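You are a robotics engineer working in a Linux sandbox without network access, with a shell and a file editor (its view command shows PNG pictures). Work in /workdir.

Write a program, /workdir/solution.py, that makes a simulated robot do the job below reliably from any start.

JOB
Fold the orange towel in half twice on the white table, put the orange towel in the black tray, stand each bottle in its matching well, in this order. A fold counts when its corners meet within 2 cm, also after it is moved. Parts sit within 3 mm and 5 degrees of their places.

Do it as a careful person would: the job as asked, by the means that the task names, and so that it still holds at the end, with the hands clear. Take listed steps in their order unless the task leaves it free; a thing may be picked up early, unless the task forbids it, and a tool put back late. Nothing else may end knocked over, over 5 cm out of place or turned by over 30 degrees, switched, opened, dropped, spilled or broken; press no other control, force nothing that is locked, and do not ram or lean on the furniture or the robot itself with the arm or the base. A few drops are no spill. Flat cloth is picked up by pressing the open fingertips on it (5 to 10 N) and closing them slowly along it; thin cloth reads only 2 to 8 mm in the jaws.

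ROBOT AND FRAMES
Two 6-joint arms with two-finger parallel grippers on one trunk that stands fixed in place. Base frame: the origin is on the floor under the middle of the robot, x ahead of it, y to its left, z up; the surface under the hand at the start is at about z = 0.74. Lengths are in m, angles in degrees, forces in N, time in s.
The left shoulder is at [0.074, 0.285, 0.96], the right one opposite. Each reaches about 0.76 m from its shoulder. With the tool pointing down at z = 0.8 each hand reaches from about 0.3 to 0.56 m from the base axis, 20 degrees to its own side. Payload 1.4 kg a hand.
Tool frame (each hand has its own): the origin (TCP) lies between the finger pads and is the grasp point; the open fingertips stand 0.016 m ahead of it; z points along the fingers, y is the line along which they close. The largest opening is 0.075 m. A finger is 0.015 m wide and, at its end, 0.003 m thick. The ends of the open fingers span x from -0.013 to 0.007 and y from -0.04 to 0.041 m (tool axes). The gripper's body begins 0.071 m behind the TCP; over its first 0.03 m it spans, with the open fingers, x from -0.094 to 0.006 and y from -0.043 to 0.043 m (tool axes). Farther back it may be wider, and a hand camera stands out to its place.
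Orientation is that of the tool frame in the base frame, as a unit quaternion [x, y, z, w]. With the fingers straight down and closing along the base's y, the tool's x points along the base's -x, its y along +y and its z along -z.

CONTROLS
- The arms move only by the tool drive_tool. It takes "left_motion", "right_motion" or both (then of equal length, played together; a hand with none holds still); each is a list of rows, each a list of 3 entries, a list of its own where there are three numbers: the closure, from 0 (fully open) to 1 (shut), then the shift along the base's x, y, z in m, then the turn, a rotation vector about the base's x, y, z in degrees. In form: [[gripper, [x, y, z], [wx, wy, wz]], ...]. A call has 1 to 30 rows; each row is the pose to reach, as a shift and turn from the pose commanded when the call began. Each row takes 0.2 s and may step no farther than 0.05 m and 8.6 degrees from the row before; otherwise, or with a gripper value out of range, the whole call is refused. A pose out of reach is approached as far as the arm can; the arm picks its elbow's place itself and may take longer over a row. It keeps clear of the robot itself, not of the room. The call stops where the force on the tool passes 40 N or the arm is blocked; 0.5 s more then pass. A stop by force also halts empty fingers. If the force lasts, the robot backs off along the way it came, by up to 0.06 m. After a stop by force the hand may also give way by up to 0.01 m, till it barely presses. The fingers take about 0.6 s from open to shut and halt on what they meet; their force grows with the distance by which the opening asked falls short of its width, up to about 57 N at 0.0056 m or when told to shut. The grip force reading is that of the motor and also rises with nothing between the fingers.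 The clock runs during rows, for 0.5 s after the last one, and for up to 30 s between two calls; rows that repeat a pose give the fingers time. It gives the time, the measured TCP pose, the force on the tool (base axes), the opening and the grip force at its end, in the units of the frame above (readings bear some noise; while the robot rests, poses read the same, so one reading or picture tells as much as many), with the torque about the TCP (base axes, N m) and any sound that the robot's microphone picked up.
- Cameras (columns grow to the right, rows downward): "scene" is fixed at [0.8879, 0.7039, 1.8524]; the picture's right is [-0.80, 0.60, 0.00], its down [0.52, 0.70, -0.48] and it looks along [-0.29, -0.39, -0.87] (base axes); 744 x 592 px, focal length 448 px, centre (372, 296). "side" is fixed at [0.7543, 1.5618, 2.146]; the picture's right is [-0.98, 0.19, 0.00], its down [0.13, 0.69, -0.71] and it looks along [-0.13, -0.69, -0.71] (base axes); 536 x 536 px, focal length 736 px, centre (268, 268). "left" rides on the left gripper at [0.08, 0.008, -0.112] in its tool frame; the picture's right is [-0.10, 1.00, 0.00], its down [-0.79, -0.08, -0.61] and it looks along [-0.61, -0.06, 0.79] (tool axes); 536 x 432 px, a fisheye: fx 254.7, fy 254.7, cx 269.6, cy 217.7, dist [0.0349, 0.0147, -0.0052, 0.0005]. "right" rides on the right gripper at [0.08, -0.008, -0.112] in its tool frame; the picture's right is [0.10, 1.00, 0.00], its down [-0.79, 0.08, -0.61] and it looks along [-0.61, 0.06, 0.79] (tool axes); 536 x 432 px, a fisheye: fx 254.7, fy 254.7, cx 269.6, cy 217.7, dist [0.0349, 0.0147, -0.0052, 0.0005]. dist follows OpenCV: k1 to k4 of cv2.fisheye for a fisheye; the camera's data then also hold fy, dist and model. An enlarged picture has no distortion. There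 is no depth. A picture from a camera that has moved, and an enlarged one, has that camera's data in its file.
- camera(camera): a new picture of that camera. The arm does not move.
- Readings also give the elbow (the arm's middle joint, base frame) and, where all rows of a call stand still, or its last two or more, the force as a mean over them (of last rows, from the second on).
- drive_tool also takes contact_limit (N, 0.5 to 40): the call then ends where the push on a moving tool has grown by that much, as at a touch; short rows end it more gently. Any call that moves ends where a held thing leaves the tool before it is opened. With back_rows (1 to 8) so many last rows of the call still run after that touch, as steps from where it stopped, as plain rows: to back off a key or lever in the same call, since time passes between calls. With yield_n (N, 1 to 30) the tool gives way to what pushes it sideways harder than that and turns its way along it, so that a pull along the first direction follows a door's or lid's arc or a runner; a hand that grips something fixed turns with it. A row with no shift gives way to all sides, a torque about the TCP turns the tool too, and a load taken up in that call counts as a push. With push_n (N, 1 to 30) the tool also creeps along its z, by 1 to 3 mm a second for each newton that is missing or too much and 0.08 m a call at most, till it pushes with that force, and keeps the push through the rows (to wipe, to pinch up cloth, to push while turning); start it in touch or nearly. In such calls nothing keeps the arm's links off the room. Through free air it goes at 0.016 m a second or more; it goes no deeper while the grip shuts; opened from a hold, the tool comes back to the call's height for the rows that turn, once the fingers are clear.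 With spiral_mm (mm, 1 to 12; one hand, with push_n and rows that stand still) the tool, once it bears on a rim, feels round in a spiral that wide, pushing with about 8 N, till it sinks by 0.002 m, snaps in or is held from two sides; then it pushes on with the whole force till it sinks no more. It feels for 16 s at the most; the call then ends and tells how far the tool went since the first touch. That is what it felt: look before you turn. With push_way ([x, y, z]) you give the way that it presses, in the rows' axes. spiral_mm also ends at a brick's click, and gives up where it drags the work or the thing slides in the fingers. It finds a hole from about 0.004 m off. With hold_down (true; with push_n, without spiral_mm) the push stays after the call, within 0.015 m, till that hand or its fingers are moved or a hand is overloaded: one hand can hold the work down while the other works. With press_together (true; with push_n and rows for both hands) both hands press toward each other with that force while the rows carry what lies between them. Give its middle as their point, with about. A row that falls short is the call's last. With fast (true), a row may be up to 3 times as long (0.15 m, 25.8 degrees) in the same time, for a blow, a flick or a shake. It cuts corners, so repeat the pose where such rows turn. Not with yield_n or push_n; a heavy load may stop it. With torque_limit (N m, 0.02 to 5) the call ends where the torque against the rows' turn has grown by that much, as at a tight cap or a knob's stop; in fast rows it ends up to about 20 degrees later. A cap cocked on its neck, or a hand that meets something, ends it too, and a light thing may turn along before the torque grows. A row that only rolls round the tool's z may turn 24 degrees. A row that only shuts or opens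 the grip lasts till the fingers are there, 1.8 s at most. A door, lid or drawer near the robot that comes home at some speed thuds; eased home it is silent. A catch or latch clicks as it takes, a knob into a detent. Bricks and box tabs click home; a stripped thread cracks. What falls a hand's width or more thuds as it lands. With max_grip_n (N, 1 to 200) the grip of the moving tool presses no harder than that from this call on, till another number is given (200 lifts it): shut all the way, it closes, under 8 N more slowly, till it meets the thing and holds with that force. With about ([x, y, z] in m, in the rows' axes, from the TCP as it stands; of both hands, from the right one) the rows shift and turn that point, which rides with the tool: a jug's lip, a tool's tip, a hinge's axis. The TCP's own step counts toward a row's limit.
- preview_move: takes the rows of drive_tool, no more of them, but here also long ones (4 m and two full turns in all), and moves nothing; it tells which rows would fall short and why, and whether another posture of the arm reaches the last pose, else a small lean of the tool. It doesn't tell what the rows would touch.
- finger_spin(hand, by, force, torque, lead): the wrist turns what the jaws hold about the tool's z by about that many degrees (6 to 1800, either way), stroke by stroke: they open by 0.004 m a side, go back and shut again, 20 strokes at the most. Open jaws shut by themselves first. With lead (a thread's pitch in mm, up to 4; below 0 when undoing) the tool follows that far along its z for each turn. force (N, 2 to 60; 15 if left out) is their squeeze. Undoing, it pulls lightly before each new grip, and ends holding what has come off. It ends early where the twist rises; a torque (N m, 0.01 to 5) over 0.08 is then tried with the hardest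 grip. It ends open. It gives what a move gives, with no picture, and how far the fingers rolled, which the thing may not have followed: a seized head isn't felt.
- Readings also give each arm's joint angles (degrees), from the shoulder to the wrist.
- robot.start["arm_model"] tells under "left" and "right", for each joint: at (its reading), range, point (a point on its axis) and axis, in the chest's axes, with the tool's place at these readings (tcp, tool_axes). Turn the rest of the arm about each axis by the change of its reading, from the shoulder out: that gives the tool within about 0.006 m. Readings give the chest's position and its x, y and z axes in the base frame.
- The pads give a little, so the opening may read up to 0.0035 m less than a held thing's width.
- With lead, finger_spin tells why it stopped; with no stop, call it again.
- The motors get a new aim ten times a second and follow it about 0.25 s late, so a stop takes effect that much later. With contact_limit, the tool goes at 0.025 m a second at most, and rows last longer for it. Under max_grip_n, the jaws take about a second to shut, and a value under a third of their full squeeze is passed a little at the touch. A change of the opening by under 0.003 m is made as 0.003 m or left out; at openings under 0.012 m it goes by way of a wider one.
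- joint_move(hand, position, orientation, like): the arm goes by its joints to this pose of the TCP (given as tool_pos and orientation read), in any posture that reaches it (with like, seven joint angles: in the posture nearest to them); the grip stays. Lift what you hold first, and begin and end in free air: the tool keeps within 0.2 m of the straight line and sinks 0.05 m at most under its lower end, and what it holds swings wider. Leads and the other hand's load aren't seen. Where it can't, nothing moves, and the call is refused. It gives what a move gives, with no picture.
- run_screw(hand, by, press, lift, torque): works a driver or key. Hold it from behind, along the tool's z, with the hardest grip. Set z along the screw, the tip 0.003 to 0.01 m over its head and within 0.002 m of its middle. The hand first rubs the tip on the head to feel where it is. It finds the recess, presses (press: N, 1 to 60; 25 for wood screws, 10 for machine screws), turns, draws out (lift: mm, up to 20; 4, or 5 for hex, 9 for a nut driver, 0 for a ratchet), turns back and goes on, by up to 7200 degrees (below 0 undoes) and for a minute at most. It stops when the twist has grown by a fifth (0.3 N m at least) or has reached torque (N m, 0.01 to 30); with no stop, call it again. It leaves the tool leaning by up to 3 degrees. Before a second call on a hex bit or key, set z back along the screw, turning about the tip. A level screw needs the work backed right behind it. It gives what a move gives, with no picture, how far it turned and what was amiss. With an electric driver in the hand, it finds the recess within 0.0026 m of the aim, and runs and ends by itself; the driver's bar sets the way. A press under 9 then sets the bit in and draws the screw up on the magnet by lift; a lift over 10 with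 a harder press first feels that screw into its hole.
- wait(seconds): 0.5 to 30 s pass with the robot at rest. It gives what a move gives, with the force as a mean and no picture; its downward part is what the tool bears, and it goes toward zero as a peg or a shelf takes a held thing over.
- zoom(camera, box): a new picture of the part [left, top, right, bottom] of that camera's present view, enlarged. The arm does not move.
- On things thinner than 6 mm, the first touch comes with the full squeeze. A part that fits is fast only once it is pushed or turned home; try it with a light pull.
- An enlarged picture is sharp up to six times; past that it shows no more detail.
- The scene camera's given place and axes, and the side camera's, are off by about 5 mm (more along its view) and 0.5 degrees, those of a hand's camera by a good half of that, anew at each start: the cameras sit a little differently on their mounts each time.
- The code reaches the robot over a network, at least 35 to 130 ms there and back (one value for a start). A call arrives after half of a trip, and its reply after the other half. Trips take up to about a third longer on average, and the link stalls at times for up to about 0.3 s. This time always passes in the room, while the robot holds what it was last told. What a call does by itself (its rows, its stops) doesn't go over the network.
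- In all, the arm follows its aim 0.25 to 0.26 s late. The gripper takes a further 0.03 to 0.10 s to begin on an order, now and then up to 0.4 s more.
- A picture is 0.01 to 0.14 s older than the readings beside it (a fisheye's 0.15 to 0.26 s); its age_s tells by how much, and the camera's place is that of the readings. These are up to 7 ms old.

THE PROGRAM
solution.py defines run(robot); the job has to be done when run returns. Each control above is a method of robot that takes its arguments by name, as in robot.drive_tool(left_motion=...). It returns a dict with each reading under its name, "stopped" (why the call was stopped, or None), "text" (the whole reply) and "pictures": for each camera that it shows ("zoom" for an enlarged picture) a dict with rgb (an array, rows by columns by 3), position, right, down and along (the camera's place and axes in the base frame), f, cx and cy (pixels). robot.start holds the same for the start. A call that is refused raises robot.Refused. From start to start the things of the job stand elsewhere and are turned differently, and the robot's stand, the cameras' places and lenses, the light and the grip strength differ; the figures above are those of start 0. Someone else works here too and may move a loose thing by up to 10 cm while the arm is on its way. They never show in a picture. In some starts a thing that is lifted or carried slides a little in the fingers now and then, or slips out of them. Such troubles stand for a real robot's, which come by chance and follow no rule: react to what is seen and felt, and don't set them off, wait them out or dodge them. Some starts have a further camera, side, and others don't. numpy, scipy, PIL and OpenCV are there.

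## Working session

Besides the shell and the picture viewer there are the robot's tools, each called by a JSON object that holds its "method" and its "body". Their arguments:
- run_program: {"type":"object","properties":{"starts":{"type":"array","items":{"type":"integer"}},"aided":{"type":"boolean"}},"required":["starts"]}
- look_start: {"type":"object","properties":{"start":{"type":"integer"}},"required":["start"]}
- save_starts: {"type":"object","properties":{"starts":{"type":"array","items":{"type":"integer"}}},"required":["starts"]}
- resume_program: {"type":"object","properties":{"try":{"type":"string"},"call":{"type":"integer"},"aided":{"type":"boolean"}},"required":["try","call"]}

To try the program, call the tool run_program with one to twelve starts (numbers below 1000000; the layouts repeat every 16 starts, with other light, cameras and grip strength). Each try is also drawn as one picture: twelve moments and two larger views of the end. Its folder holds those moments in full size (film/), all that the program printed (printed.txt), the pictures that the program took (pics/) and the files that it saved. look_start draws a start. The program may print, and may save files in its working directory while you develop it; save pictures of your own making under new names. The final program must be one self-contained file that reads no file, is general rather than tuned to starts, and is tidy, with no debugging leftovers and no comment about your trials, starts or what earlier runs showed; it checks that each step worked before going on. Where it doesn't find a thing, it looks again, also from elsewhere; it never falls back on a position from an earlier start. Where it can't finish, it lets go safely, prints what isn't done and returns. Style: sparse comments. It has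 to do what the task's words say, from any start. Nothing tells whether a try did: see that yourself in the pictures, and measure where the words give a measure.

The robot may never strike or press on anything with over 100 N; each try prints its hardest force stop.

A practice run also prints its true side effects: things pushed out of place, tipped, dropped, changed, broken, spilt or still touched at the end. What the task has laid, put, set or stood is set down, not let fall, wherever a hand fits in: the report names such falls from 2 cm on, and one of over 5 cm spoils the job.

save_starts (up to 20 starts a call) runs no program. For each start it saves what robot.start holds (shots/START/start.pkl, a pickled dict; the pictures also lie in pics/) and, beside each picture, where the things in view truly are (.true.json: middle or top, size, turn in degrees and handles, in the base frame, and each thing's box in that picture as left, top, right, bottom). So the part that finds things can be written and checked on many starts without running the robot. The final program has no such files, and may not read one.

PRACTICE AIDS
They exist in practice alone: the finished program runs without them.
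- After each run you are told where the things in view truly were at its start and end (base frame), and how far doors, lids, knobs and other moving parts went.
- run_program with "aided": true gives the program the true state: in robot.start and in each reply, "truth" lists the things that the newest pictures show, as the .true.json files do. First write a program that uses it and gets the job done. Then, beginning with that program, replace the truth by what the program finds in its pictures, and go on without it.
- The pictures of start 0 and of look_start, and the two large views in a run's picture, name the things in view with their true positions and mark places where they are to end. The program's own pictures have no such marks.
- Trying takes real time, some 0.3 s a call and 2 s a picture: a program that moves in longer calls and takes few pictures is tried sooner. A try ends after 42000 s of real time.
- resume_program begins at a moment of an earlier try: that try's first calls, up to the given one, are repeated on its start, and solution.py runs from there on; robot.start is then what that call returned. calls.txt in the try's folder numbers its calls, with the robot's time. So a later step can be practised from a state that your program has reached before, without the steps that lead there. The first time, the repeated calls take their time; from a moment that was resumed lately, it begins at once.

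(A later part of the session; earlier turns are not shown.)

```bash
cd /workdir; cat src/a_*.py src/b_*.py src/c_*.py
```

```text
"""Folds a towel twice, lays it in the tray and stands the bottles in their wells."""
import contextlib
import copy
import functools
import itertools
import math
from collections import namedtuple

import cv2
import numpy as np
from scipy.optimize import least_squares
from scipy.spatial.transform import Rotation as Rot

TABLE = 0.74
MAX_OPEN = 0.075
UP = np.array([0.0, 0.0, 1.0])
DOWN_POSE = np.diag([-1.0, 1.0, -1.0])
TIPS = np.array([0.0, 0.0, 0.016])
TIP_HALF = 0.0035
PLATE = np.array([0.163, 0.44, 0.885])
CAMERA = np.array([0.08, 0.0, -0.112])
FINGER = np.array([[0.004, 0, 0.016], [0.004, 0.003, 0.016], [-0.003, 0, 0.016], [0.006, 0.025, -0.05],
                   [0.006, 0.025, -0.065], [0.006, 0, -0.065], [-0.07, 0, -0.065]])


class Setback(Exception):
    """A step did not work out and has to be begun anew."""


def unit(v):
    v = np.asarray(v, float)
    return v / (np.linalg.norm(v, axis=-1, keepdims=True) + 1e-12)


def dist(a, b):
    return float(np.linalg.norm(np.asarray(a, float) - np.asarray(b, float)))


def at(xy, z):
    xy = np.asarray(xy, float)[..., :2]
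    return np.concatenate([xy, np.broadcast_to(z, xy.shape[:-1])[..., None]], -1)


def heading(v):
    return math.degrees(math.atan2(v[1], v[0]))


def way(deg):
    return np.stack([np.cos(np.radians(deg)), np.sin(np.radians(deg))], -1)


def wrap(deg, period=360.0):
    return (deg + period / 2) % period - period / 2


def turn(axis, deg):
    return cv2.Rodrigues(unit(axis) * math.radians(deg))[0]


def swing(a, b):
    """The least turn that takes one direction into another."""
    return turn(np.cross(a, b), math.degrees(math.atan2(np.linalg.norm(np.cross(a, b)), np.dot(a, b))))


def angle(r0, r1):
    return math.degrees(math.acos(np.clip((np.trace(r0.T @ r1) - 1) / 2, -1, 1)))


def lattice(low, high, cell):
    return np.stack(np.meshgrid(*(np.arange(a, b, cell) for a, b in zip(low, high))), -1)


def ramp(x, zero, one):
    return np.clip((x - zero) / (one - zero), 0, 1)


def tool_rot(yaw, tilt=0.0):
    """Fingers down, leaning by tilt towards yaw, closing level and across yaw."""
    return turn(UP, yaw) @ turn([0, 1, 0], -tilt) @ DOWN_POSE


def leaning(toward, deg):
    """Swings fingers that point down by deg towards a heading."""
    return turn(at(way(toward - 90), 0), deg)


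def plate_gap(points):
    """Distance of points from the plate that carries the arms."""
    return np.max([points[..., 0] - PLATE[0], np.abs(points[..., 1]) - PLATE[1], points[..., 2] - PLATE[2], 0.83 - points[..., 2]], 0)


def closure(width):
    return float(np.clip(1 - width / MAX_OPEN, 0, 1))


HUES = {'orange': (19, 11, 0.42), 'red': (358, 12, 0.38), 'yellow': (44, 13, 0.4), 'green': (125, 45, 0.26), 'blue': (220, 30, 0.3)}


def balance(rgb):
    """Colour of white in a picture, from its brighter, pale pixels."""
    p = rgb.reshape(-1, 3)[::5].astype(float)
    top = p.max(1)
    p = p[(p.min(1) > 0.55 * top) & (top < 250)]
    level = p.mean(1)
    return np.median(p[level >= np.percentile(level, 60)], 0)


class View:
    """A picture with its camera."""

    def __init__(self, pic, white):
        self.pos = np.array(pic['position'], float)
        self.rot = Rot.from_matrix(np.array([pic['right'], pic['down'], pic['along']], float).T).as_matrix()
        self.f, self.c = float(pic['f']), np.array([pic['cx'], pic['cy']], float) - 0.5
        self.k = np.array(pic['dist'], float) if pic.get('model') == 'fisheye' else None
        self.rgb = cv2.GaussianBlur((pic['rgb'] / white).astype(np.float32), (0, 0), 0.7 if self.k is not None else 1.2)
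        self.hsv = cv2.cvtColor(self.rgb, cv2.COLOR_RGB2HSV)
        rows, cols = self.rgb.shape[:2]
        self.clear = np.zeros((rows, cols), np.uint8)
        self.clear[2:-2, 2:-2] = 1
        if self.k is not None:
            self.clear[np.linalg.norm(lattice((0, 0), (cols, rows), 1) - self.c, axis=-1) > 1.08 * self.f] = 0
        self.field = self.clear.copy()

    def _bent(self, t):
        k = self.k
        return t * (1 + t * t * (k[0] + t * t * (k[1] + t * t * (k[2] + t * t * k[3]))))

    def project(self, points):
        p = (np.asarray(points, float) - self.pos) @ self.rot
        if self.k is None:
            return self.c + self.f * p[..., :2] / np.maximum(p[..., 2:], 1e-2)
        r = np.hypot(p[..., :1], p[..., 1:2]) + 1e-12
        return self.c + self.f * p[..., :2] / r * self._bent(np.minimum(np.arctan2(r, p[..., 2:]), 1.7))

    def hide(self, points, rim=0.02):
        """Marks the hull of these points as covered."""
        hull = cv2.convexHull(self.project(points).round().astype(np.int32))
        cv2.fillConvexPoly(self.clear, hull, 0)
        cv2.polylines(self.clear, [hull], True, 0, max(1, int(2 * rim * self.f)))

    def anew(self, bare=False):
        """The same picture with a mask of its own; a bare one has nothing marked as covered."""
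        view = copy.copy(self)
        view.clear = (self.field if bare else self.clear).copy()
        return view

    def pick(self, image, pixels):
        u = np.asarray(pixels, np.float32)
        flat = u.reshape(-1, u.shape[-2], 2)
        out = cv2.remap(image.astype(np.float32), flat[..., 0], flat[..., 1], cv2.INTER_LINEAR)
        return out.reshape(u.shape[:-1] + image.shape[2:])

    def sample(self, image, points):
        return self.pick(image, self.project(points))

    def tint(self, name):
        """How well each pixel matches a colour, from 0 to 1."""
        hue, colour, light = np.moveaxis(self.hsv, -1, 0)
        if name == 'black':
            return ramp(light, 0.42, 0.28) * ramp(colour * light, 0.16, 0.1)
        if name == 'white':
            return ramp(light, 0.3, 0.45) * ramp(colour, 0.36, 0.24)
        middle, span, vivid = HUES[name]
        if name == 'orange':
            vivid = vivid - 0.12 * ramp(light, 0.8, 1.05)
        return ramp(np.abs(wrap(hue - middle)), span + 2, span - 2) * ramp(colour, vivid - 0.08, vivid + 0.08) * ramp(light, 0.08, 0.16)

    def match(self, parts, places, least=0.7):
        """Score of a pattern at each place; a part is (weight, image, points as seen from the place)."""
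        score = 0.0
        for weight, image, points in parts:
            u = self.project(places[..., None, :] + points)
            seen = self.pick(self.clear, u)
            score = score + weight * (self.pick(image, u) * seen).sum(-1) / np.maximum(seen.sum(-1), least * seen.shape[-1])
        return score

    def fit(self, outline, spread):
        """Parameters that lay a model's lines on the picture's edges, and the share that found an edge.

        outline(parameters) lists (points, sign): the left of the line is brighter (1), darker (-1) or just other (0).
        """
        spread = np.asarray(spread, float)
        logs = np.log(self.rgb + 0.08)
        draws = np.random.default_rng(0).standard_normal((900, len(spread)))

        def trace(z):
            lines = [(self.project(points), sign) for points, sign in outline(z * spread)]
            return (np.concatenate([(u[1:] + u[:-1]) / 2 for u, _ in lines]),
                    np.concatenate([unit(np.diff(u, axis=0)) @ [[0, -1], [1, 0]] for u, _ in lines]),
                    np.concatenate([[sign] * (len(u) - 1) for u, sign in lines]))

        z, width = np.zeros(len(spread)), 1.2
        pixel = max(1.0, self.f / 450)
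        for _ in range(2):
            u, normal, sign = trace(z)
            slope = np.stack([((trace(z + 0.05 * e)[0] - u) * normal).sum(1) / 0.05 for e in np.eye(len(z))]) / pixel
            seen = self.pick(self.clear, u) > 0.99
            if seen.sum() < 10:
                return z * spread, 0.0
            u, normal, sign, slope = u[seen], normal[seen], sign[seen], slope[:, seen]
            reach = int(np.clip(2.5 * width * np.linalg.norm(slope, axis=0).max(), 6, 45))
            ticks = np.arange(-reach, reach + 0.1, 0.5)
            line = u[:, None] + pixel * ticks[:, None] * normal[:, None]
            step = pixel * normal[:, None]
            ahead, behind = self.pick(logs, line + step), self.pick(logs, line - step)
            change = np.where(sign[:, None] == 0, np.linalg.norm(ahead - behind, axis=-1),
                              sign[:, None] * (ahead.max(-1) - behind.max(-1)))
            edges = np.maximum(change, 0) / (np.abs(change) + 0.2) * self.pick(self.clear, line)
            mean, scatter = z.copy(), np.eye(len(z)) * width
            for _ in range(7):
                tries = mean + draws @ scatter
                shifts = (tries - z) @ slope
                blur = max(0.4, 0.3 * shifts.std(0).mean())
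                soft = (edges[:, None] * np.exp(-0.5 * ((ticks[:, None] - ticks) / blur) ** 2)).max(-1)
                found = soft[np.arange(len(u)), np.clip(np.round(2 * (shifts + reach)).astype(int), 0, len(ticks) - 1)]
                best = np.argsort(0.5 * (tries ** 2).sum(1) - 100 * found.mean(1))[:40]
                mean = tries[best].mean(0)
                scatter = 1.3 * np.linalg.cholesky(np.cov(tries[best].T).reshape(len(z), -1) + 1e-6 * np.eye(len(z))).T
            z, width = mean, 0.5
        return z * spread, float((found[best[0]] > 0.25).mean())


SIZES = {'green': (0.021, 0.09), 'yellow': (0.020, 0.10), 'blue': (0.018, 0.10), 'red': (0.020, 0.11), 'white': (0.021, 0.11)}
CAP_RADIUS, CAP_HEIGHT, NECK = 0.0127, 0.022, 0.034
TRAY_HALF, RIM, WELL_DEPTH = np.array([0.14, 0.155]), 0.03, 0.026
WELL_PITCH, WELL_ROW, BAY, BAY_HALF = 0.0536, 0.119, -0.033, np.array([0.134, 0.116])
SIDE = 0.357


def hide_hand(view, pos, rot, width):
    for side in (1, -1):
        view.hide(pos + ((FINGER + [0, width / 2, 0]) * [1, side, 1]) @ rot.T, 0.03)
    view.hide(pos + np.array([[0.006, y, z] for y in (-0.055, 0.055) for z in (-0.058, -0.08, -0.11, -0.14)]) @ rot.T)


def hide_plate(view):
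    for y in np.arange(-PLATE[1], PLATE[1], 0.04):
        strip = np.array([[x, y + dy, PLATE[2]] for x in np.linspace(0, PLATE[0], 9) for dy in (0, 0.04)])
        strip = strip[unit(strip - view.pos) @ view.rot[:, 2] > 0.2]
        if len(strip) > 2:
            view.hide(strip, 0.005)


def box_rim(half, count=6):
    ends = half * np.array([[1, 1], [-1, 1], [-1, -1], [1, -1], [1, 1]])
    return np.concatenate([np.linspace(a, b, count, endpoint=False) for a, b in zip(ends, ends[1:])])


class Tray:
    """The tray: its middle at the height of the rim, its turn and the colours of its wells."""

    def __init__(self, middle, yaw, colours=None):
        self.middle, self.rot, self.colours = middle, turn(UP, yaw), colours

    @classmethod
    def find(cls, view, colours=None):
        """Finds the whole tray in a picture, leaning by as much as the camera is out of true."""
        black = view.tint('black')
        rings = cv2.GaussianBlur(1 - black, (0, 0), 2)
        wells = np.array([[(i - 2) * WELL_PITCH + x, WELL_ROW + y, 0] for i in range(5) for x, y in 0.022 * way(np.arange(0, 360, 90))])
        best = (0.0, None, None)
        for yaw, rise in itertools.product(range(-15, 16, 5), (-0.03, 0, 0.03)):
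            rot, places = turn(UP, yaw), at(lattice((0.18, -0.36), (0.64, 0.16), 0.009), TABLE + RIM + rise)
            score = view.match([(1, black, at(box_rim(TRAY_HALF - 0.008), 0) @ rot.T), (0.7, rings, wells @ rot.T),
                                (-1, black, at(box_rim(TRAY_HALF + 0.016), -RIM / 2) @ rot.T)], places)
            best = max(best, (score.max(), places.reshape(-1, 3)[score.argmax()], yaw), key=lambda b: b[0])
        if best[0] < 0.6:
            return None
        tray = cls(best[1], best[2], colours)
        for spread in (0.02, 0.015, 0.008):
            tray.refine(view, tray.sides(view), spread, 0.04)
        if colours is None:
            circles = [tray.circle(i, 0.023, 0, np.arange(0, 360, 15)) for i in range(5)]
            tints = {name: view.sample(view.tint(name), circles).mean(1) for name in SIZES}
            tray.colours = max(itertools.permutations(SIZES), key=lambda order: sum(tints[n][i] for i, n in enumerate(order)))
            if min(tints[n][i] for i, n in enumerate(tray.colours)) < 0.2:
                return None
        whole = tray.refine(view, tray.sides(view) + tray.rings(), 0.004, 0.02) > 0.7
        return tray if whole or colours and tray.refine(view, tray.sides(view), 0.002, 0.01) > 0.75 else None

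    def place(self, x, y, z=0.0):
        return self.middle + self.rot @ [x, y, z]

    def well(self, colour):
        return self.place((self.colours.index(colour) - 2) * WELL_PITCH, WELL_ROW)

    def circle(self, i, radius, z, angles):
        return self.place((i - 2) * WELL_PITCH, WELL_ROW) + at(radius * way(angles), z) @ self.rot.T

    def rings(self, colours=SIZES):
        angles, lines = np.linspace(0, 360, 25), []
        for name in colours:
            i, radius = self.colours.index(name), SIZES[name][0]
            lines += [(self.circle(i, radius + 0.0053, 0, angles), 1), (self.circle(i, radius + 0.001, -0.002, -angles), 1)]
        return lines

    def sides(self, view):
        ends = box_rim(TRAY_HALF, 1)
        eye = (view.pos - self.middle) @ self.rot[:, :2]
        return [(self.middle + at(np.linspace(a, b, 25)[1:-1], -RIM * ((eye - a) @ (a + b) > 0)) @ self.rot.T, -1)
                for a, b in zip(ends, np.roll(ends, -1, 0))]

    def shift_to(self, view, reach):
        """Moves the tray to where the picture best shows the colours of its wells."""
        shifts = at(lattice((-reach, -reach), (reach, reach), 0.002), 0).reshape(-1, 3)
        angles, parts = np.arange(0, 360, 30), []
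        for i, name in enumerate(self.colours):
            tint, radius = view.tint(name), SIZES[name][0]
            parts += [(1, tint, self.circle(i, radius + 0.003, 0, angles)), (-0.5, tint, self.circle(i, radius + 0.012, 0.01, angles))]
        self.middle = self.middle + shifts[(view.match(parts, shifts) - 2 * np.linalg.norm(shifts, axis=1)).argmax()]

    def refine(self, view, lines, spread, lean):
        """Fits some of the tray's lines to the picture and gives the share of them that was found."""
        pivot = np.concatenate([points for points, _ in lines]).mean(0)
        moved = lambda p, x: (p - pivot) @ cv2.Rodrigues(x[3:])[0].T + pivot + x[:3]
        x, found = view.fit(lambda x: [(moved(p, x), sign) for p, sign in lines], [spread] * 3 + [lean, lean, max(lean, 0.02)])
        if found > 0.5:
            self.middle, self.rot = moved(self.middle, x), cv2.Rodrigues(x[3:])[0] @ self.rot
        return found

    def hide_wells(self, view):
        """Marks what the side with the wells may cover."""
        for x in np.arange(-TRAY_HALF[0], TRAY_HALF[0] - 0.01, 0.02):
            view.hide(np.array([self.place(x + dx, y) for dx in (0, 0.02) for y in (WELL_ROW, TRAY_HALF[1])]), 0.01)
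        return view

    def gap(self, points):
        """Level distance of points from the tray, below zero within it."""
        return (np.abs((at(points, 0) - self.middle) @ self.rot[:, :2]) - TRAY_HALF).max(-1)


class Bottle:
    """A bottle: the middle of its foot and the way from there to its cap."""

    def __init__(self, colour, foot=None, axis=UP):
        self.colour, self.foot, self.axis = colour, foot, axis
        self.radius, self.height = SIZES[colour]

    @property
    def upright(self):
        return self.axis[2] > 0.9

    @property
    def frame(self):
        return swing(UP, self.axis) if self.upright else turn(UP, heading(self.axis)) @ turn([0, 1, 0], math.degrees(math.acos(self.axis[2])))

    def point(self, height):
        return self.foot + self.axis * height

    def grip(self, height):
        return self.point(height) + UP * 0.003 * (not self.upright)

    def settled(self, propped):
        """The same bottle squared to the table, unless something may prop it up."""
        if self.axis[2] > (0.998 if propped else 0.9):
            return Bottle(self.colour, self.foot if propped else at(self.foot, TABLE))
        return self if propped else Bottle(self.colour, at(self.foot, TABLE + self.radius), unit(at(self.axis, 0)))

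    @staticmethod
    def around(view, foot, axis, radius, heights, angles):
        """Points round the axis, angles counting from the side that faces the camera."""
        rel = view.pos - foot
        front = unit(rel - (rel @ axis)[..., None] * axis)[..., None, :]
        heights, angles = (a.reshape(-1, 1) for a in np.broadcast_arrays(np.array(heights), np.radians(angles)))
        return heights * axis + radius * (np.cos(angles) * front + np.sin(angles) * np.cross(axis, front))

    def hull(self, view):
        angles = np.arange(0, 360, 30)
        return self.foot + np.concatenate([self.around(view, self.foot, self.axis, r, z, angles) for r, z in
                                           ((self.radius, 0), (self.radius, self.height - NECK), (CAP_RADIUS, self.height))])

    def outline(self, view, foot, axis, sunk=0.0):
        rel = view.pos - foot
        away = np.linalg.norm(np.cross(rel, axis))
        body, cap = (math.degrees(math.acos(min(0.9, r / away))) for r in (self.radius, CAP_RADIUS))
        r, top, neck, span = self.radius, self.height, self.height - CAP_HEIGHT, np.linspace
        shaft = span(sunk + 0.003, top - NECK - 0.002, 9)
        lines = [(r, shaft, body, 0), (r, shaft, -body, 0), (r, top - NECK, span(-body, body, 7), 0),
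                 (CAP_RADIUS, span(neck, top, 6), cap, -1), (CAP_RADIUS, span(top, neck, 6), -cap, -1),
                 (CAP_RADIUS, top, span(cap, 360 - cap if rel @ axis > top else -cap, 11), -1),
                 (CAP_RADIUS, neck, span(-cap, cap, 9), -1)]
        if not sunk:
            lines.append((r, 0, span(-body, body if rel @ axis > 0 else body - 360, 13), 0))
        return [(foot + self.around(view, foot, axis, *line[:3]), line[3]) for line in lines]

    def pattern(self, view, feet, axis, sunk=0.0):
        """The coloured shaft, the black cap and what sets them off, for the bottle with its foot at each of these places."""
        black, tint = view.tint('black'), cv2.morphologyEx(view.tint(self.colour), cv2.MORPH_CLOSE, np.ones((7, 7)))
        ring = lambda *args: self.around(view, feet, axis, *args)
        shaft, top = np.linspace(sunk + 0.012, self.height - NECK + 0.003, 4)[:, None], self.height
        return [(1, tint, ring(self.radius * 0.85, shaft, [-45, 0, 45])),
                (1, black, ring(CAP_RADIUS * 0.7, [[top - 0.014], [top - 0.003]], [-80, 0, 80])),
                (-0.8, black, ring(CAP_RADIUS * 1.6, [top - 0.012, top - 0.012, top + 0.008, top + 0.008], [90, -90, 150, -150])),
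                (-0.1 if self.colour == 'white' else -0.5, tint, ring(self.radius * 1.4, shaft, [-90, 90]))]

    def shows(self, view, sunk=0.0):
        """How fully both shaft and cap are seen in their colours."""
        feet = self.foot[None]
        return min(view.match([part], feet, 0.35)[0] for part in self.pattern(view, feet, self.axis, sunk)[:2])

    def search(self, view, places, axes=(UP,)):
        """Yields the matches among these places with their scores, the best first."""
        places = places.reshape(-1, 3)
        feet = [places + UP * self.radius * (1 - axis[2]) - at(axis, 0) * self.height / 2 for axis in axes]
        scores = np.array([view.match(self.pattern(view, foot, axis), foot) for foot, axis in zip(feet, axes)])
        while scores.max() > 0:
            i, j = np.unravel_index(scores.argmax(), scores.shape)
            yield scores[i, j], Bottle(self.colour, feet[i][j], axes[i])
            scores[:, np.linalg.norm(places - places[j], axis=1) < 0.03] = 0

    def refine(self, view, spread=0.005, lean=0.02, sunk=0.0):
        """Fits the outline to the picture and gives the share of it that was found."""
        across = unit(np.cross(self.axis, view.pos - self.foot))
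        middle = self.point(self.height / 2)

        def pose(x):
            axis = unit(self.axis + x[3] * across + x[4] * np.cross(self.axis, across))
            return middle + x[:3] - axis * self.height / 2, axis

        return self._fit(view, pose, [spread, spread, min(spread, 0.005 + lean / 30), lean, lean], sunk)

    def refine_held(self, view, pos, rot, slack):
        """As refine, for a bottle that can only slide between the pads and swivel on them."""
        def pose(x):
            swivel = cv2.Rodrigues(rot @ [x[3], x[4], 0])[0]
            return pos + swivel @ (self.point(x[2]) - pos) + rot @ [x[0], x[1], 0], swivel @ self.axis

        return self._fit(view, pose, [0.001 + 0.0003 * slack, 0.002, 0.0015 * slack, 0.004, 0.007 * slack ** 1.6])

    def _fit(self, view, pose, spreads, sunk=0.0):
        x, found = view.fit(lambda x: self.outline(view, *pose(x), sunk), spreads)
        if found > 0.5:
            self.foot, self.axis = pose(x)
        return found

    def gap(self, points):
        """Distance of points from the bottle's surface."""
        rel = points - self.foot
        along = rel @ self.axis
        out = np.linalg.norm(rel - along[..., None] * self.axis, axis=-1)
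        gaps = [np.hypot(np.maximum(out - r, 0), np.maximum(np.maximum(along - top, -along), 0)) + np.minimum(np.maximum(out - r, along - top), 0)
                for r, top in ((self.radius, self.height - NECK + 0.004), (CAP_RADIUS, self.height))]
        return np.minimum(*gaps)
```

```bash
cd /workdir; cat dev/dbg2.py; cat dev/pulls.py; cat dev/pl.py; cat dev/p.py; cat dev/sub.py; cat dev/s_tb.py; cat dev/s_ut.py
```

```text
import os, pickle, traceback
np.set_printoptions(precision=4, suppress=True, linewidth=200)
_log = open('log.txt', 'a', buffering=1)
_state = {'t': 0, 'calls': 0, 'pic': 0, 'marks': []}


def rig_force(arm):
    return arm.rig.last[arm.hand + '_contact_force']


def stack(C):
    M = (1000 * C).round().astype(int)
    print('   raw', M.tolist(), file=_log)
    if max(dist(p, q) for p in C for q in C) > 0.3 and np.ptp(C[:, 0]) > np.ptp(C[:, 1]):
        M = M[np.argsort(M[:, 0])]
        return [v.tolist() for pair in (M[:2], M[2:]) for pair in [pair[np.argsort(pair[:, 2])]] for v in (pair[0], pair[1] - pair[0])]
    if max(dist(p, q) for p in C for q in C) < 0.1:
        M = M[np.argsort(M[:, 2])]
        return ('ALL', round(1000 * max(dist(p[:2], q[:2]) for p in C for q in C)), M[0].tolist(), (M[1:] - M[0]).tolist())
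    M = M[np.argsort(M[:, 1])]
    out = []
    for pair in (M[:2], M[2:]):
        pair = pair[np.argsort(pair[:, 2])]
        out += [pair[0].tolist(), (pair[1] - pair[0]).tolist()]
    return out


NAMES = {'green': 'wax', 'yellow': 'compound', 'blue': 'sealant', 'red': 'polish', 'white': 'glaze'}


def true_of(name):
    return next((t for t in _state.get('all', []) if t['name'] == name and 'centre' in t), None)


def _fmt(a):
    if isinstance(a, Bottle):
        t = true_of(NAMES[a.colour] + ' bottle')
        return f'foot {_fmt(1000 * a.foot)} err {t and _fmt(1000 * (a.point(a.height / 2) - t["centre"]))}'
    if isinstance(a, (float, np.floating)):
        return f'{a:.4f}'
    if isinstance(a, np.ndarray) and a.size and np.abs(a).max() > 1.5:
        return str(a.round(1))
    if isinstance(a, (list, tuple)):
        return '(' + ' '.join(_fmt(b) for b in a) + ')'
    return str(a)


def LOG(tag, *a):
    if tag == 'call':
        arm, astray = a
        known = ('time', 'left_', 'right_', 'chest', 'left joints', 'right joints', 'stops so far')
        ex = ' | '.join(l for l in arm.rig.last['text'].split('\n') if not l.startswith(known))
        if not (ex or astray):
            return
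        a = (arm.hand, 'astray' if astray else '', 1000 * (arm.pos - arm.aim), round(angle(arm.rot, arm.aim_rot), 1), ex[:160])
    if tag in ('shape', 'pull'):
        _state['marks'].append((_state['pic'], tag, (a[0].rim, a[0].hidden, [tuple(c) for c in a[0].corners]) if tag == 'shape' else (a[0][1], tuple(a[0][2]), a[0][3])))
        pickle.dump(_state['marks'], open('marks.pkl', 'wb'))
        a = (a[0].area / SIDE ** 2, a[0].hidden.mean(), _state.get('towel')) if tag == 'shape' else (a[0][0], a[0][1], a[0][2].tip, a[0][2].clean, a[0][3])
    if tag == 'keep':
        rig, tray = a
        pickle.dump(({x.hand: (x.offsets, x.mount) for x in (rig.left, rig.right)}, vars(tray)), open(f'/workdir/dev/starts/{start_no()}_cal.pkl', 'wb'))
        return
    if tag == 'hang' and not _state.get('hang'):
        return
    if tag in ('snap', 'hang'):
        tag = 'snap'
        if not _state.get('aided'):
            return
        rig, P, half = a
        if 'scene' not in _state:
            _state['scene'] = View(rig.robot.start['pictures']['scene'], 255.0)
        v = _state['scene']
        c, h = v.project(P), half * v.f / ((P - v.pos) @ v.rot[:, 2])
        H, W = v.rgb.shape[:2]
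        rig.robot.zoom(camera='scene', box=[int(max(0, c[0] - h * W / H)), int(max(0, c[1] - h)), int(min(W, c[0] + h * W / H)), int(min(H, c[1] + h))])
        C = _state.get('corners')
        a = () if C is None else stack(C)
    if tag == 'stub':
        arm, out = a
        seen = tip_near(arm.look(), arm.tips[:2], out, arm.tips[2] + 0.003, 0.04)
        C = _state['corners']
        a = (arm.hand, None if seen is None else 1000 * (seen - arm.tips[:2]), 1000 * (C[np.linalg.norm(C - arm.tips, axis=1).argmin()] - arm.tips))
    if tag == 'side':
        if not _state.get('close'):
            return
        a[0].robot.zoom(camera='left', box=[90, 10, 450, 300])
        tag, a = 'snap', stack(_state['corners'])
    if tag == 'landed':
        if not _state.get('close'):
            return
        for arm in (a[0].left, a[0].right)[:3 - len(a)]:
            arm.look([150, 110, 390, 303])
        a = [round(arm.lowest - arm.floor, 4) for arm in (a[0].left, a[0].right)]
    if tag == 'sight':
        b, t = true_of(NAMES[a[-1]] + ' bottle'), true_of('black tray')
        if b and t:
            well = np.array(t['centre']) + turn(UP, t['yaw'] + 90) @ [(a[-2] - 2) * WELL_PITCH, WELL_ROW, 0.015]
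            a = (*a[:-2], 'true', 1000 * (well - at(b['centre'], b['foot_top_z'][0])), b['tilt'])
    if tag == 'placed':
        b, t = true_of(NAMES[a[1]] + ' bottle'), true_of('black tray')
        a = (a[1], b and (b['centre'], b['tilt']), t and (t['centre'], t['yaw']))
    if tag == 'truth':
        a = (*a, _state.get('towel'))
    print(f"[{_state['calls']} p{_state['pic']}]", tag, *map(_fmt, a), file=_log)


class Proxy:
    def __init__(self, robot):
        self._r, self.Refused = robot, robot.Refused
        self.start = robot.start
        _state['aided'] = 'truth' in self.start
        if self.start['time'] > 0.1:
            self.start.update(robot.wait(seconds=0.5))
            _state['aided'] = True
            self.start.update(pickle.load(open(f'/workdir/dev/starts/{start_no()}.pkl', 'rb')))
        else:
            os.makedirs('/workdir/dev/starts', exist_ok=True)
            pickle.dump({k: self.start[k] for k in ('arm_model', 'pictures')}, open(f'/workdir/dev/starts/{start_no()}.pkl', 'wb'))

    def __getattr__(self, name):
        def call(**k):
            r = getattr(self._r, name)(**k)
            _state['calls'] += 1
            _state['t'] = r.get('time', _state['t'])
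            if name in ('camera', 'zoom'):
                _state['pic'] += 1
                _state['all'] = r.get('truth', [])
                for t in r.get('truth', []):
                    if t['name'] == 'black tray' and 'centre' in t:
                        if dist(t['centre'], _state.setdefault('tray', t['centre'])) > 0.0015:
                            LOG('traymoved', 1000 * (np.array(t['centre']) - _state['tray']))
                            _state['tray'] = t['centre']
                    if t['name'] == 'orange towel' and 'own_corners' in t:
                        _state['corners'] = np.array(t['own_corners'])
                        _state['towel'] = (1000 * _state['corners'][:, :2]).round().astype(int).tolist(), t['lies_open']
            return r
        return call


def start_no():
    return int(os.getcwd().split('start')[-1].split('_')[0])


def resumed(robot):
    rig = Rig(robot)
    arms, tray = pickle.load(open(f'/workdir/dev/starts/{start_no()}_cal.pkl', 'rb'))
    for arm in (rig.left, rig.right):
        arm.offsets, arm.mount = arms[arm.hand]
        arm.aim, arm.aim_rot = arm.pos, arm.rot
    t = Tray(tray['middle'], 0)
    vars(t).update(tray)
    return rig, t


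_run = run


def run(robot):
    try:
        globals().get('stage', _run)(Proxy(robot))
        LOG('end', _state['t'])
    except Exception:
        LOG('crash', traceback.format_exc())


def cached(robot):
    if robot.start['time'] < 0.1 and not os.path.exists(f'/workdir/dev/starts/{start_no()}_cal.pkl'):
        rig = Rig(robot)
        return rig, true_arms(rig)
    rig, tray = resumed(robot)
    if robot.start['time'] < 0.1:
        rig.left.park()
        rig.right.park()
    return rig, tray


def keep_view(name, views, **more):
    pickle.dump(dict(views=[(v.pos, v.rot, v.f, v.c, v.k, v.rgb.astype(np.float16), v.clear) for v in views], corners=_state.get('corners'), **more), open(f'{name}_{_state["pic"]}.pkl', 'wb'))
# pulls.py BATCH [starts] : top-down tiles of every survey, with the pull chosen
exec(open('/workdir/dev/off.py').read())
N=int(os.environ.get('N',200)); COLS=int(os.environ.get('COLS',9))
ds=sorted(glob.glob(f'/workdir/runs/{sys.argv[1]}_*'),key=lambda d:int(d.split('start')[-1]))
if len(sys.argv)>2: ds=[d for d in ds if d.split('start')[-1] in sys.argv[2:]]
ims=[]
for d in ds:
    if not os.path.exists(d+'/marks.pkl'): continue
    row=[]; c=np.array([.46,.36]); H=.37
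    px=lambda p:(((c+H-np.asarray(p))[...,::-1])/(2*H)*N).round().astype(np.int32)
    for pic,tag,m in pickle.load(open(d+'/marks.pkl','rb')):
        if tag=='shape':
            f=pics(d)[pic]
            v=load(f,'left'); t=np.linspace(H,-H,N)
            u=v.project(np.stack([c[0]+t[:,None]+0*t,c[1]+t[None]+0*t[:,None],np.full((N,N),.745)],-1)).astype(np.float32)
            im=cv2.remap(v.raw,u[...,0],u[...,1],cv2.INTER_LINEAR); row.append(im)
            for tip,out,clean,op in m[2]: cv2.circle(im,px(tip),3,(0,255,0) if clean>.3 else (255,0,255),-1)
            cv2.putText(im,d.split('start')[-1]+':'+str(pic),(2,12),0,.45,(0,0,255),1)
        else: cv2.arrowedLine(row[-1],px(m[1][0]),px(m[2]),(0,0,255),1)
    ims+=row+[row[0]*0]*(-len(row)%COLS if os.environ.get('ROWS') else 0)
save(ims,COLS)
# pl.py RUN... : first spreading of each start, true side lengths after each pull
import sys,glob,re,numpy as np,math
for run in sys.argv[1:]:
  for d in sorted(glob.glob(f'/workdir/runs/{run}_start*'),key=lambda d:int(d.split('start')[-1])):
    print('==',d.split('/')[-1]); C=None; line=''
    for l in open(d+'/log.txt'):
        if 'stage fold1' in l or 'hoist' in l: break
        if '] shape' in l:
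            t=l.split(); C=np.array(re.findall(r'\((-?\d+) (-?\d+)\)',l),float)
            if len(C)!=4: continue
            if line: print(line)
            rel=C-C.mean(0); k=np.argmin(rel.sum(1)); 
            o=[(k+i)%4 for i in range(4)]
            if C[o[1]][1]-C[o[1]][0]<C[o[3]][1]-C[o[3]][0]: o=[o[0],o[3],o[2],o[1]]
            C=C[o]; e=C[1]-C[0]
            line=f" {t[1][:-1]:4} {t[-1].strip(')')[2:4]} "+' '.join(f'{357-np.linalg.norm(C[i]-C[j]):3.0f}' for i,j in ((0,1),(1,2),(2,3),(3,0)))+' |'+' '.join(f'{505-np.linalg.norm(C[i]-C[j]):3.0f}' for i,j in ((0,2),(1,3)))+f" NR{C[0].astype(int)} h{math.degrees(math.atan2(e[1],e[0])):.0f}"
        if '] pull' in l and C is not None and len(C)==4:
            v=np.array(re.findall(r'-?\d+\.\d*',l.split('pull')[1]),float); tip,clean,goal=1000*v[1:3],v[3],1000*v[4:6]
            i=np.linalg.norm(C-tip,axis=1).argmin(); dg=C[i]-C[(i+2)%4]; mv=goal-tip
            a=(math.degrees(math.atan2(mv[1],mv[0])-math.atan2(dg[1],dg[0]))+180)%360-180
            line+=f"  -> {l.split()[4]} c{clean:.1f} off{np.linalg.norm(C[i]-tip):.0f} len{np.linalg.norm(mv):.0f} ang{a:.0f}"
    print(line)
# p.py cols width RUN:START n n a-b ... : montage of pictures by ordinal
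exec(open('/workdir/dev/off.py').read())
ims=[]
for a in sys.argv[3:]:
    if ':' in a: P,name=pics(a),a; continue
    r=[int(v) for v in a.split('-')]
    for n in range(r[0],min(r[-1]+1,len(P))):
        im=np.ascontiguousarray(cv2.imread(P[n])[...,::-1]); w=int(sys.argv[2])
        im=cv2.resize(im,(w,im.shape[0]*w//im.shape[1]),interpolation=cv2.INTER_AREA)
        cv2.putText(im,f'{name} p{n}',(3,14),0,.5,(0,255,255),1); ims.append(im)
save(ims,int(sys.argv[1]))
def sub(f,a,b,n=1):
    f=f if '/' in f else __import__('glob').glob(f'/workdir/src/{f}_*.py')[0]
    s=open(f).read(); assert s.count(a)>=1,(f,a); open(f,'w').write(s.replace(a,b) if n==0 else s.replace(a,b,n))


def stage(robot):
    rig = Rig(robot)
    job = TowelJob(rig, true_arms(rig))
    try:
        for job.folds, step in enumerate((job.fold_across, job.fold_along, job.stow)):
            LOG('stage', step.__name__)
            step()
    except Setback as setback:
        LOG('setback', setback)
        job.lay_off()
    LOG('stage', 'bottles')
    LOG('left', BottleJob(rig, job.tray).stand_all())
    LOG('snap', rig, job.tray.middle, 0.2)


def stage(robot):
    rig, tray = resumed(robot)
    job = TowelJob(rig, tray)
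    shape = job.survey()
    job.untuck(shape, max(DIAGONALS, key=lambda end: sum(shape.lack(end, k) for k in (1, 2, 3))))
    job.survey()
```

```bash
cd /workdir; N=130 COLS=11 python3 dev/pulls.py 110 1 2 13; ls runs | tail -30 | tr '\n' ' '
```

```text
096_start0 097_start0 098_start0 099_start0 100_start0 101_start0 102_start0 103_start0 104_start0 105_start0 106_start0 107_start0 108_start0 109_start1 110_start1 110_start10 110_start11 110_start12 110_start13 110_start14 110_start15 110_start2 110_start3 110_start4 110_start7 110_start9 111_start1 112_start13 113_start1 114_start13 
```

View /tmp/m.png

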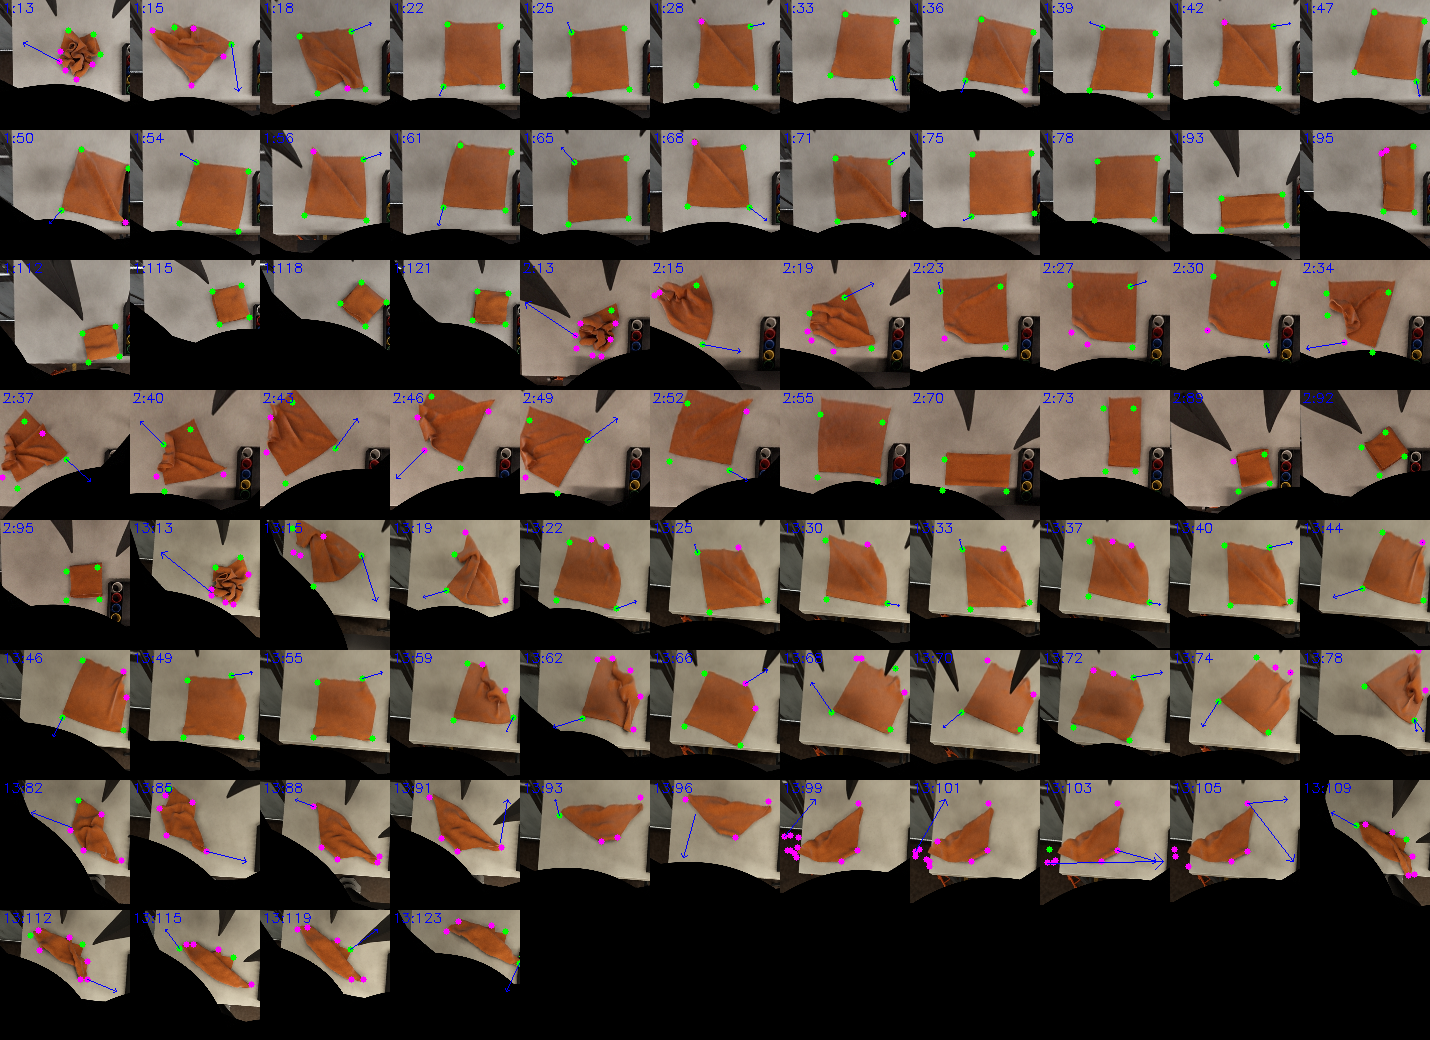

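```bash
cd /workdir; python3 dev/pl.py 110 | cut -c1-110 | awk '/==/{p=($2=="110_start1"||$2=="110_start13"||$2=="110_start10"||$2=="110_start4"||$2=="110_start9")} p'
```

```text
== 110_start1
 p13  31 232 293 141 101 |321 311 NR[380 297] h21  -> L c0.0 off53 len232 ang-62
 p15  62  37 282  21  32 |203  99 NR[348 384] h33  -> NR c0.9 off3 len274 ang-76
 p18  74  85  23  83  13 | 44  97 NR[323 131] h94  -> FR c1.0 off8 len120 ang-40
 p22  88  19   8  77   5 | 55  22 NR[342  92] h90  -> NL c1.0 off2 len55 ang21
 p25  88  13  20  82   0 | 76   9 NR[322 111] h94  -> FL c0.4 off37 len61 ang-23
 p28  85  36   8 105   1 | 55  49 NR[333 131] h88  -> FR c1.0 off8 len78 ang-37
 p33  89   4   8  79  14 | 72   6 NR[379  95] h86  -> NR c1.0 off5 len73 ang-15
 p36  88  14   9  71  17 | 54  26 NR[315  79] h80  -> NL c1.0 off2 len73 ang35
 p39  91   9  12  80  -2 | 72   2 NR[290 104] h86  -> FL c0.4 off39 len79 ang35
 p42  86   3  31  99  -1 | 61  38 NR[329 116] h85  -> FR c1.0 off8 len98 ang-35
 p47  91  -1   5  81   6 | 71  -1 NR[368  73] h82  -> NR c1.0 off3 len90 ang-17
 p50  84  13  12  79  38 | 52  52 NR[289  47] h76  -> NL c1.0 off4 len102 ang18
 p54  92  14  13  81  -1 | 78   2 NR[252 115] h82  -> FL c0.6 off37 len104 ang30
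 p56  87   4  11 105   2 | 56  34 NR[319 127] h85  -> FR c1.0 off11 len109 ang-25
 p61  93   0  10  84  13 | 85  -2 NR[372  76] h86  -> NL c1.0 off3 len107 ang35
 p65  92  14  18  73   3 | 90  -7 NR[327 116] h95  -> FL c0.5 off31 len110 ang-2
 p68  88  -0  21 111   5 | 64  38 NR[386 164] h88  -> NR c1.0 off4 len121 ang12
 p71  87  18  10  53  24 | 27  48 NR[323  66] h92  -> FR c1.0 off4 len95 ang-14
 p75  99   2  -0  11   7 | 16  -1 NR[357  33] h92  -> NL c1.0 off3 len50 ang-13
 p78  97  15  15   2  -2 | 29  -7 NR[319  82] h90
== 110_start4
 p13  34 239 261 116  80 |293 285 NR[416 228] h32  -> L c0.0 off12 len197 ang29
 p15  65 189 106   5  11 | 86 217 NR[432 198] h62  -> NR c0.9 off15 len153 ang7
 p19  83  72 100  -2  13 |  0 161 NR[363  46] h77  -> FR c1.0 off26 len77 ang-23
 p23  87  63  89   6   9 | 15 120 NR[362  41] h77  -> FL c1.0 off17 len55 ang-34
 p28  94  34  79  10   3 | -5 105 NR[384  66] h75  -> NL c0.3 off50 len95 ang35
 p30  89  46 108   2   7 | 44  78 NR[367 104] h87  -> NR c1.0 off12 len84 ang35  -> untuck c0.0 off55 len0 ang
 p34  65 266  64   0  11 |125 173 NR[317 232] h73  -> FR c1.0 off16 len187 ang-56
 p38  61 266  51  10   9 |122 154 NR[369 185] h66  -> NR c1.0 off14 len126 ang53
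 p41  64 280  36  -0  13 |112 171 NR[361  64] h77  -> NL c0.6 off111 len301 ang-85
 p44  68 237  75   4   4 |109 170 NR[260 383] h33  -> FL c1.0 off20 len96 ang-9
 p48  88 119  12   8   0 |  5 104 NR[281 365] h57  -> FR c0.9 off21 len222 ang1
 p51  98   1  -2   9  12 | 15  -1 NR[367 153] h72
== 110_start9
 p13  33 236 307  96  90 |334 259 NR[444 196] h41  -> L c0.0 off5 len250 ang32
 p15  66  65 267  20   6 |124 217 NR[416 238] h54  -> NR c1.0 off10 len185 ang17
 p19  85  55 133   2   9 | -0 186 NR[353  60] h71  -> FR c1.0 off21 len122 ang-34
 p22  93  38  97   4   6 |  8 105 NR[350  51] h70  -> NL c0.5 off52 len94 ang27
 p24  85  53 113   1   6 | 54  77 NR[330  94] h84  -> FL c1.0 off15 len90 ang-35  -> untuck c0.0 off39 len0 an
 p28  61 205 149   9   6 |146 190 NR[276 198] h65  -> FR c1.0 off12 len181 ang-31
 p32  64 204 110  11   8 |116 169 NR[367 115] h65  -> NL c0.9 off52 len243 ang-49
 p36  65   4 244 107  11 |157 151 NR[499 172] h127  -> NR c1.0 off6 len180 ang-70
 p39  72  19 225  64   9 |152 104 NR[373  73] h110  -> FR c1.0 off16 len246 ang-55
 p42  98   5   4  11   6 | 18   0 NR[365  47] h95
== 110_start10
 p13  36 238 244  97  67 |289 210 NR[282 376] h83  -> L c0.0 off103 len154 ang-15
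 p16  36 238 244  97  67 |289 210 NR[282 376] h83  -> L c0.0 off101 len157 ang-14
 p19  39 240 195 102  64 |258 192 NR[282 376] h89  -> FR c1.0 off5 len223 ang-35
 p21  61 195  74  12  23 |165  72 NR[348 307] h95  -> NR c0.4 off6 len109 ang28
 p23  67 175  85   9  39 |122 114 NR[308 191] h95  -> NL c1.0 off33 len341 ang-69
 p27  73  75 131  23   5 |115  61 NR[212 414] h62  -> FL c1.0 off13 len135 ang10
 p31  93  61  56   8   0 |  9  88 NR[229 399] h64  -> FR c0.3 off11 len183 ang3
 p33  91   4   2  34  19 | 41   2 NR[349 234] h81  -> NR c1.0 off9 len84 ang31
 p36  97  14  -0  -2  20 |  0  23 NR[313 159] h86
== 110_start13
 p13  29 238 325 153 119 |354 304 NR[363 152] h46  -> L c0.0 off43 len362 ang-87
 p15  56  25 122 265  23 |109 240 NR[630 148] h122  -> NR c1.0 off8 len276 ang-67
 p19  56  18 144 244  22 |106 237 NR[366  74] h78  -> NL c1.0 off5 len138 ang-36
 p22  88   8  12 130  26 | 28 107 NR[323 181] h81  -> NR c0.8 off7 len124 ang74
 p25  84  30   4 117  35 | 13 131 NR[361  69] h99  -> FL c1.0 off11 len52 ang-32
 p30  86   5  20 112  26 | -3 137 NR[358 117] h86  -> NR c0.9 off4 len70 ang35
 p33  83  27   6 109  35 |  5 133 NR[345  60] h93  -> FL c0.8 off10 len59 ang-32
 p37  84   4  29 110  27 | -1 140 NR[365 106] h83  -> NR c1.0 off4 len65 ang36
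 p40  84  26   6 108  33 |  5 130 NR[353  54] h91  -> FR c0.7 off21 len139 ang-42
 p44  86   4   4 116  81 | 36 132 NR[370  30] h78  -> NL c1.0 off6 len173 ang-15  -> untuck c0.0 off64 len0 an
 p46  86   4   4 116  81 | 36 132 NR[370  30] h78  -> NL c1.0 off2 len117 ang32
 p49  88  27  21  73  60 | 42  90 NR[326  92] h89  -> FR c0.9 off75 len120 ang-36
 p55  88  27  21  75  60 | 42  91 NR[326  92] h89  -> FR c0.4 off56 len121 ang-27  -> untuck c0.4 off56 len0 a
 p59  63   9   4 128 159 | 78 234 NR[452  22] h92  -> NR c0.8 off10 len88 ang-63
 p62  66  66   6 127 107 | 40 222 NR[362  94] h74  -> NL c0.9 off5 len172 ang-17
 p66  92  15  16  71  58 | 24  96 NR[287 215] h71  -> FR c0.0 off62 len146 ang5
 p68  89   4  10 129  79 | 40 142 NR[374 100] h72  -> L c0.0 off3 len202 ang-83  -> untuck c0.4 off84 len0 ang
 p70  89   4  10 129  79 | 40 142 NR[374 100] h72  -> NL c1.0 off5 len136 ang11
 p72  89  30  21 110  75 | 45 136 NR[309 222] h76  -> FR c0.5 off93 len168 ang-23
 p74  88  12  10 130  70 | 42 136 NR[358 167] h57  -> NL c1.0 off10 len169 ang43  -> untuck c0.0 off83 len0 an
 p78  62   7   1 120 160 | 75 251 NR[428  75] h55  -> NR c1.0 off9 len65 ang11
```

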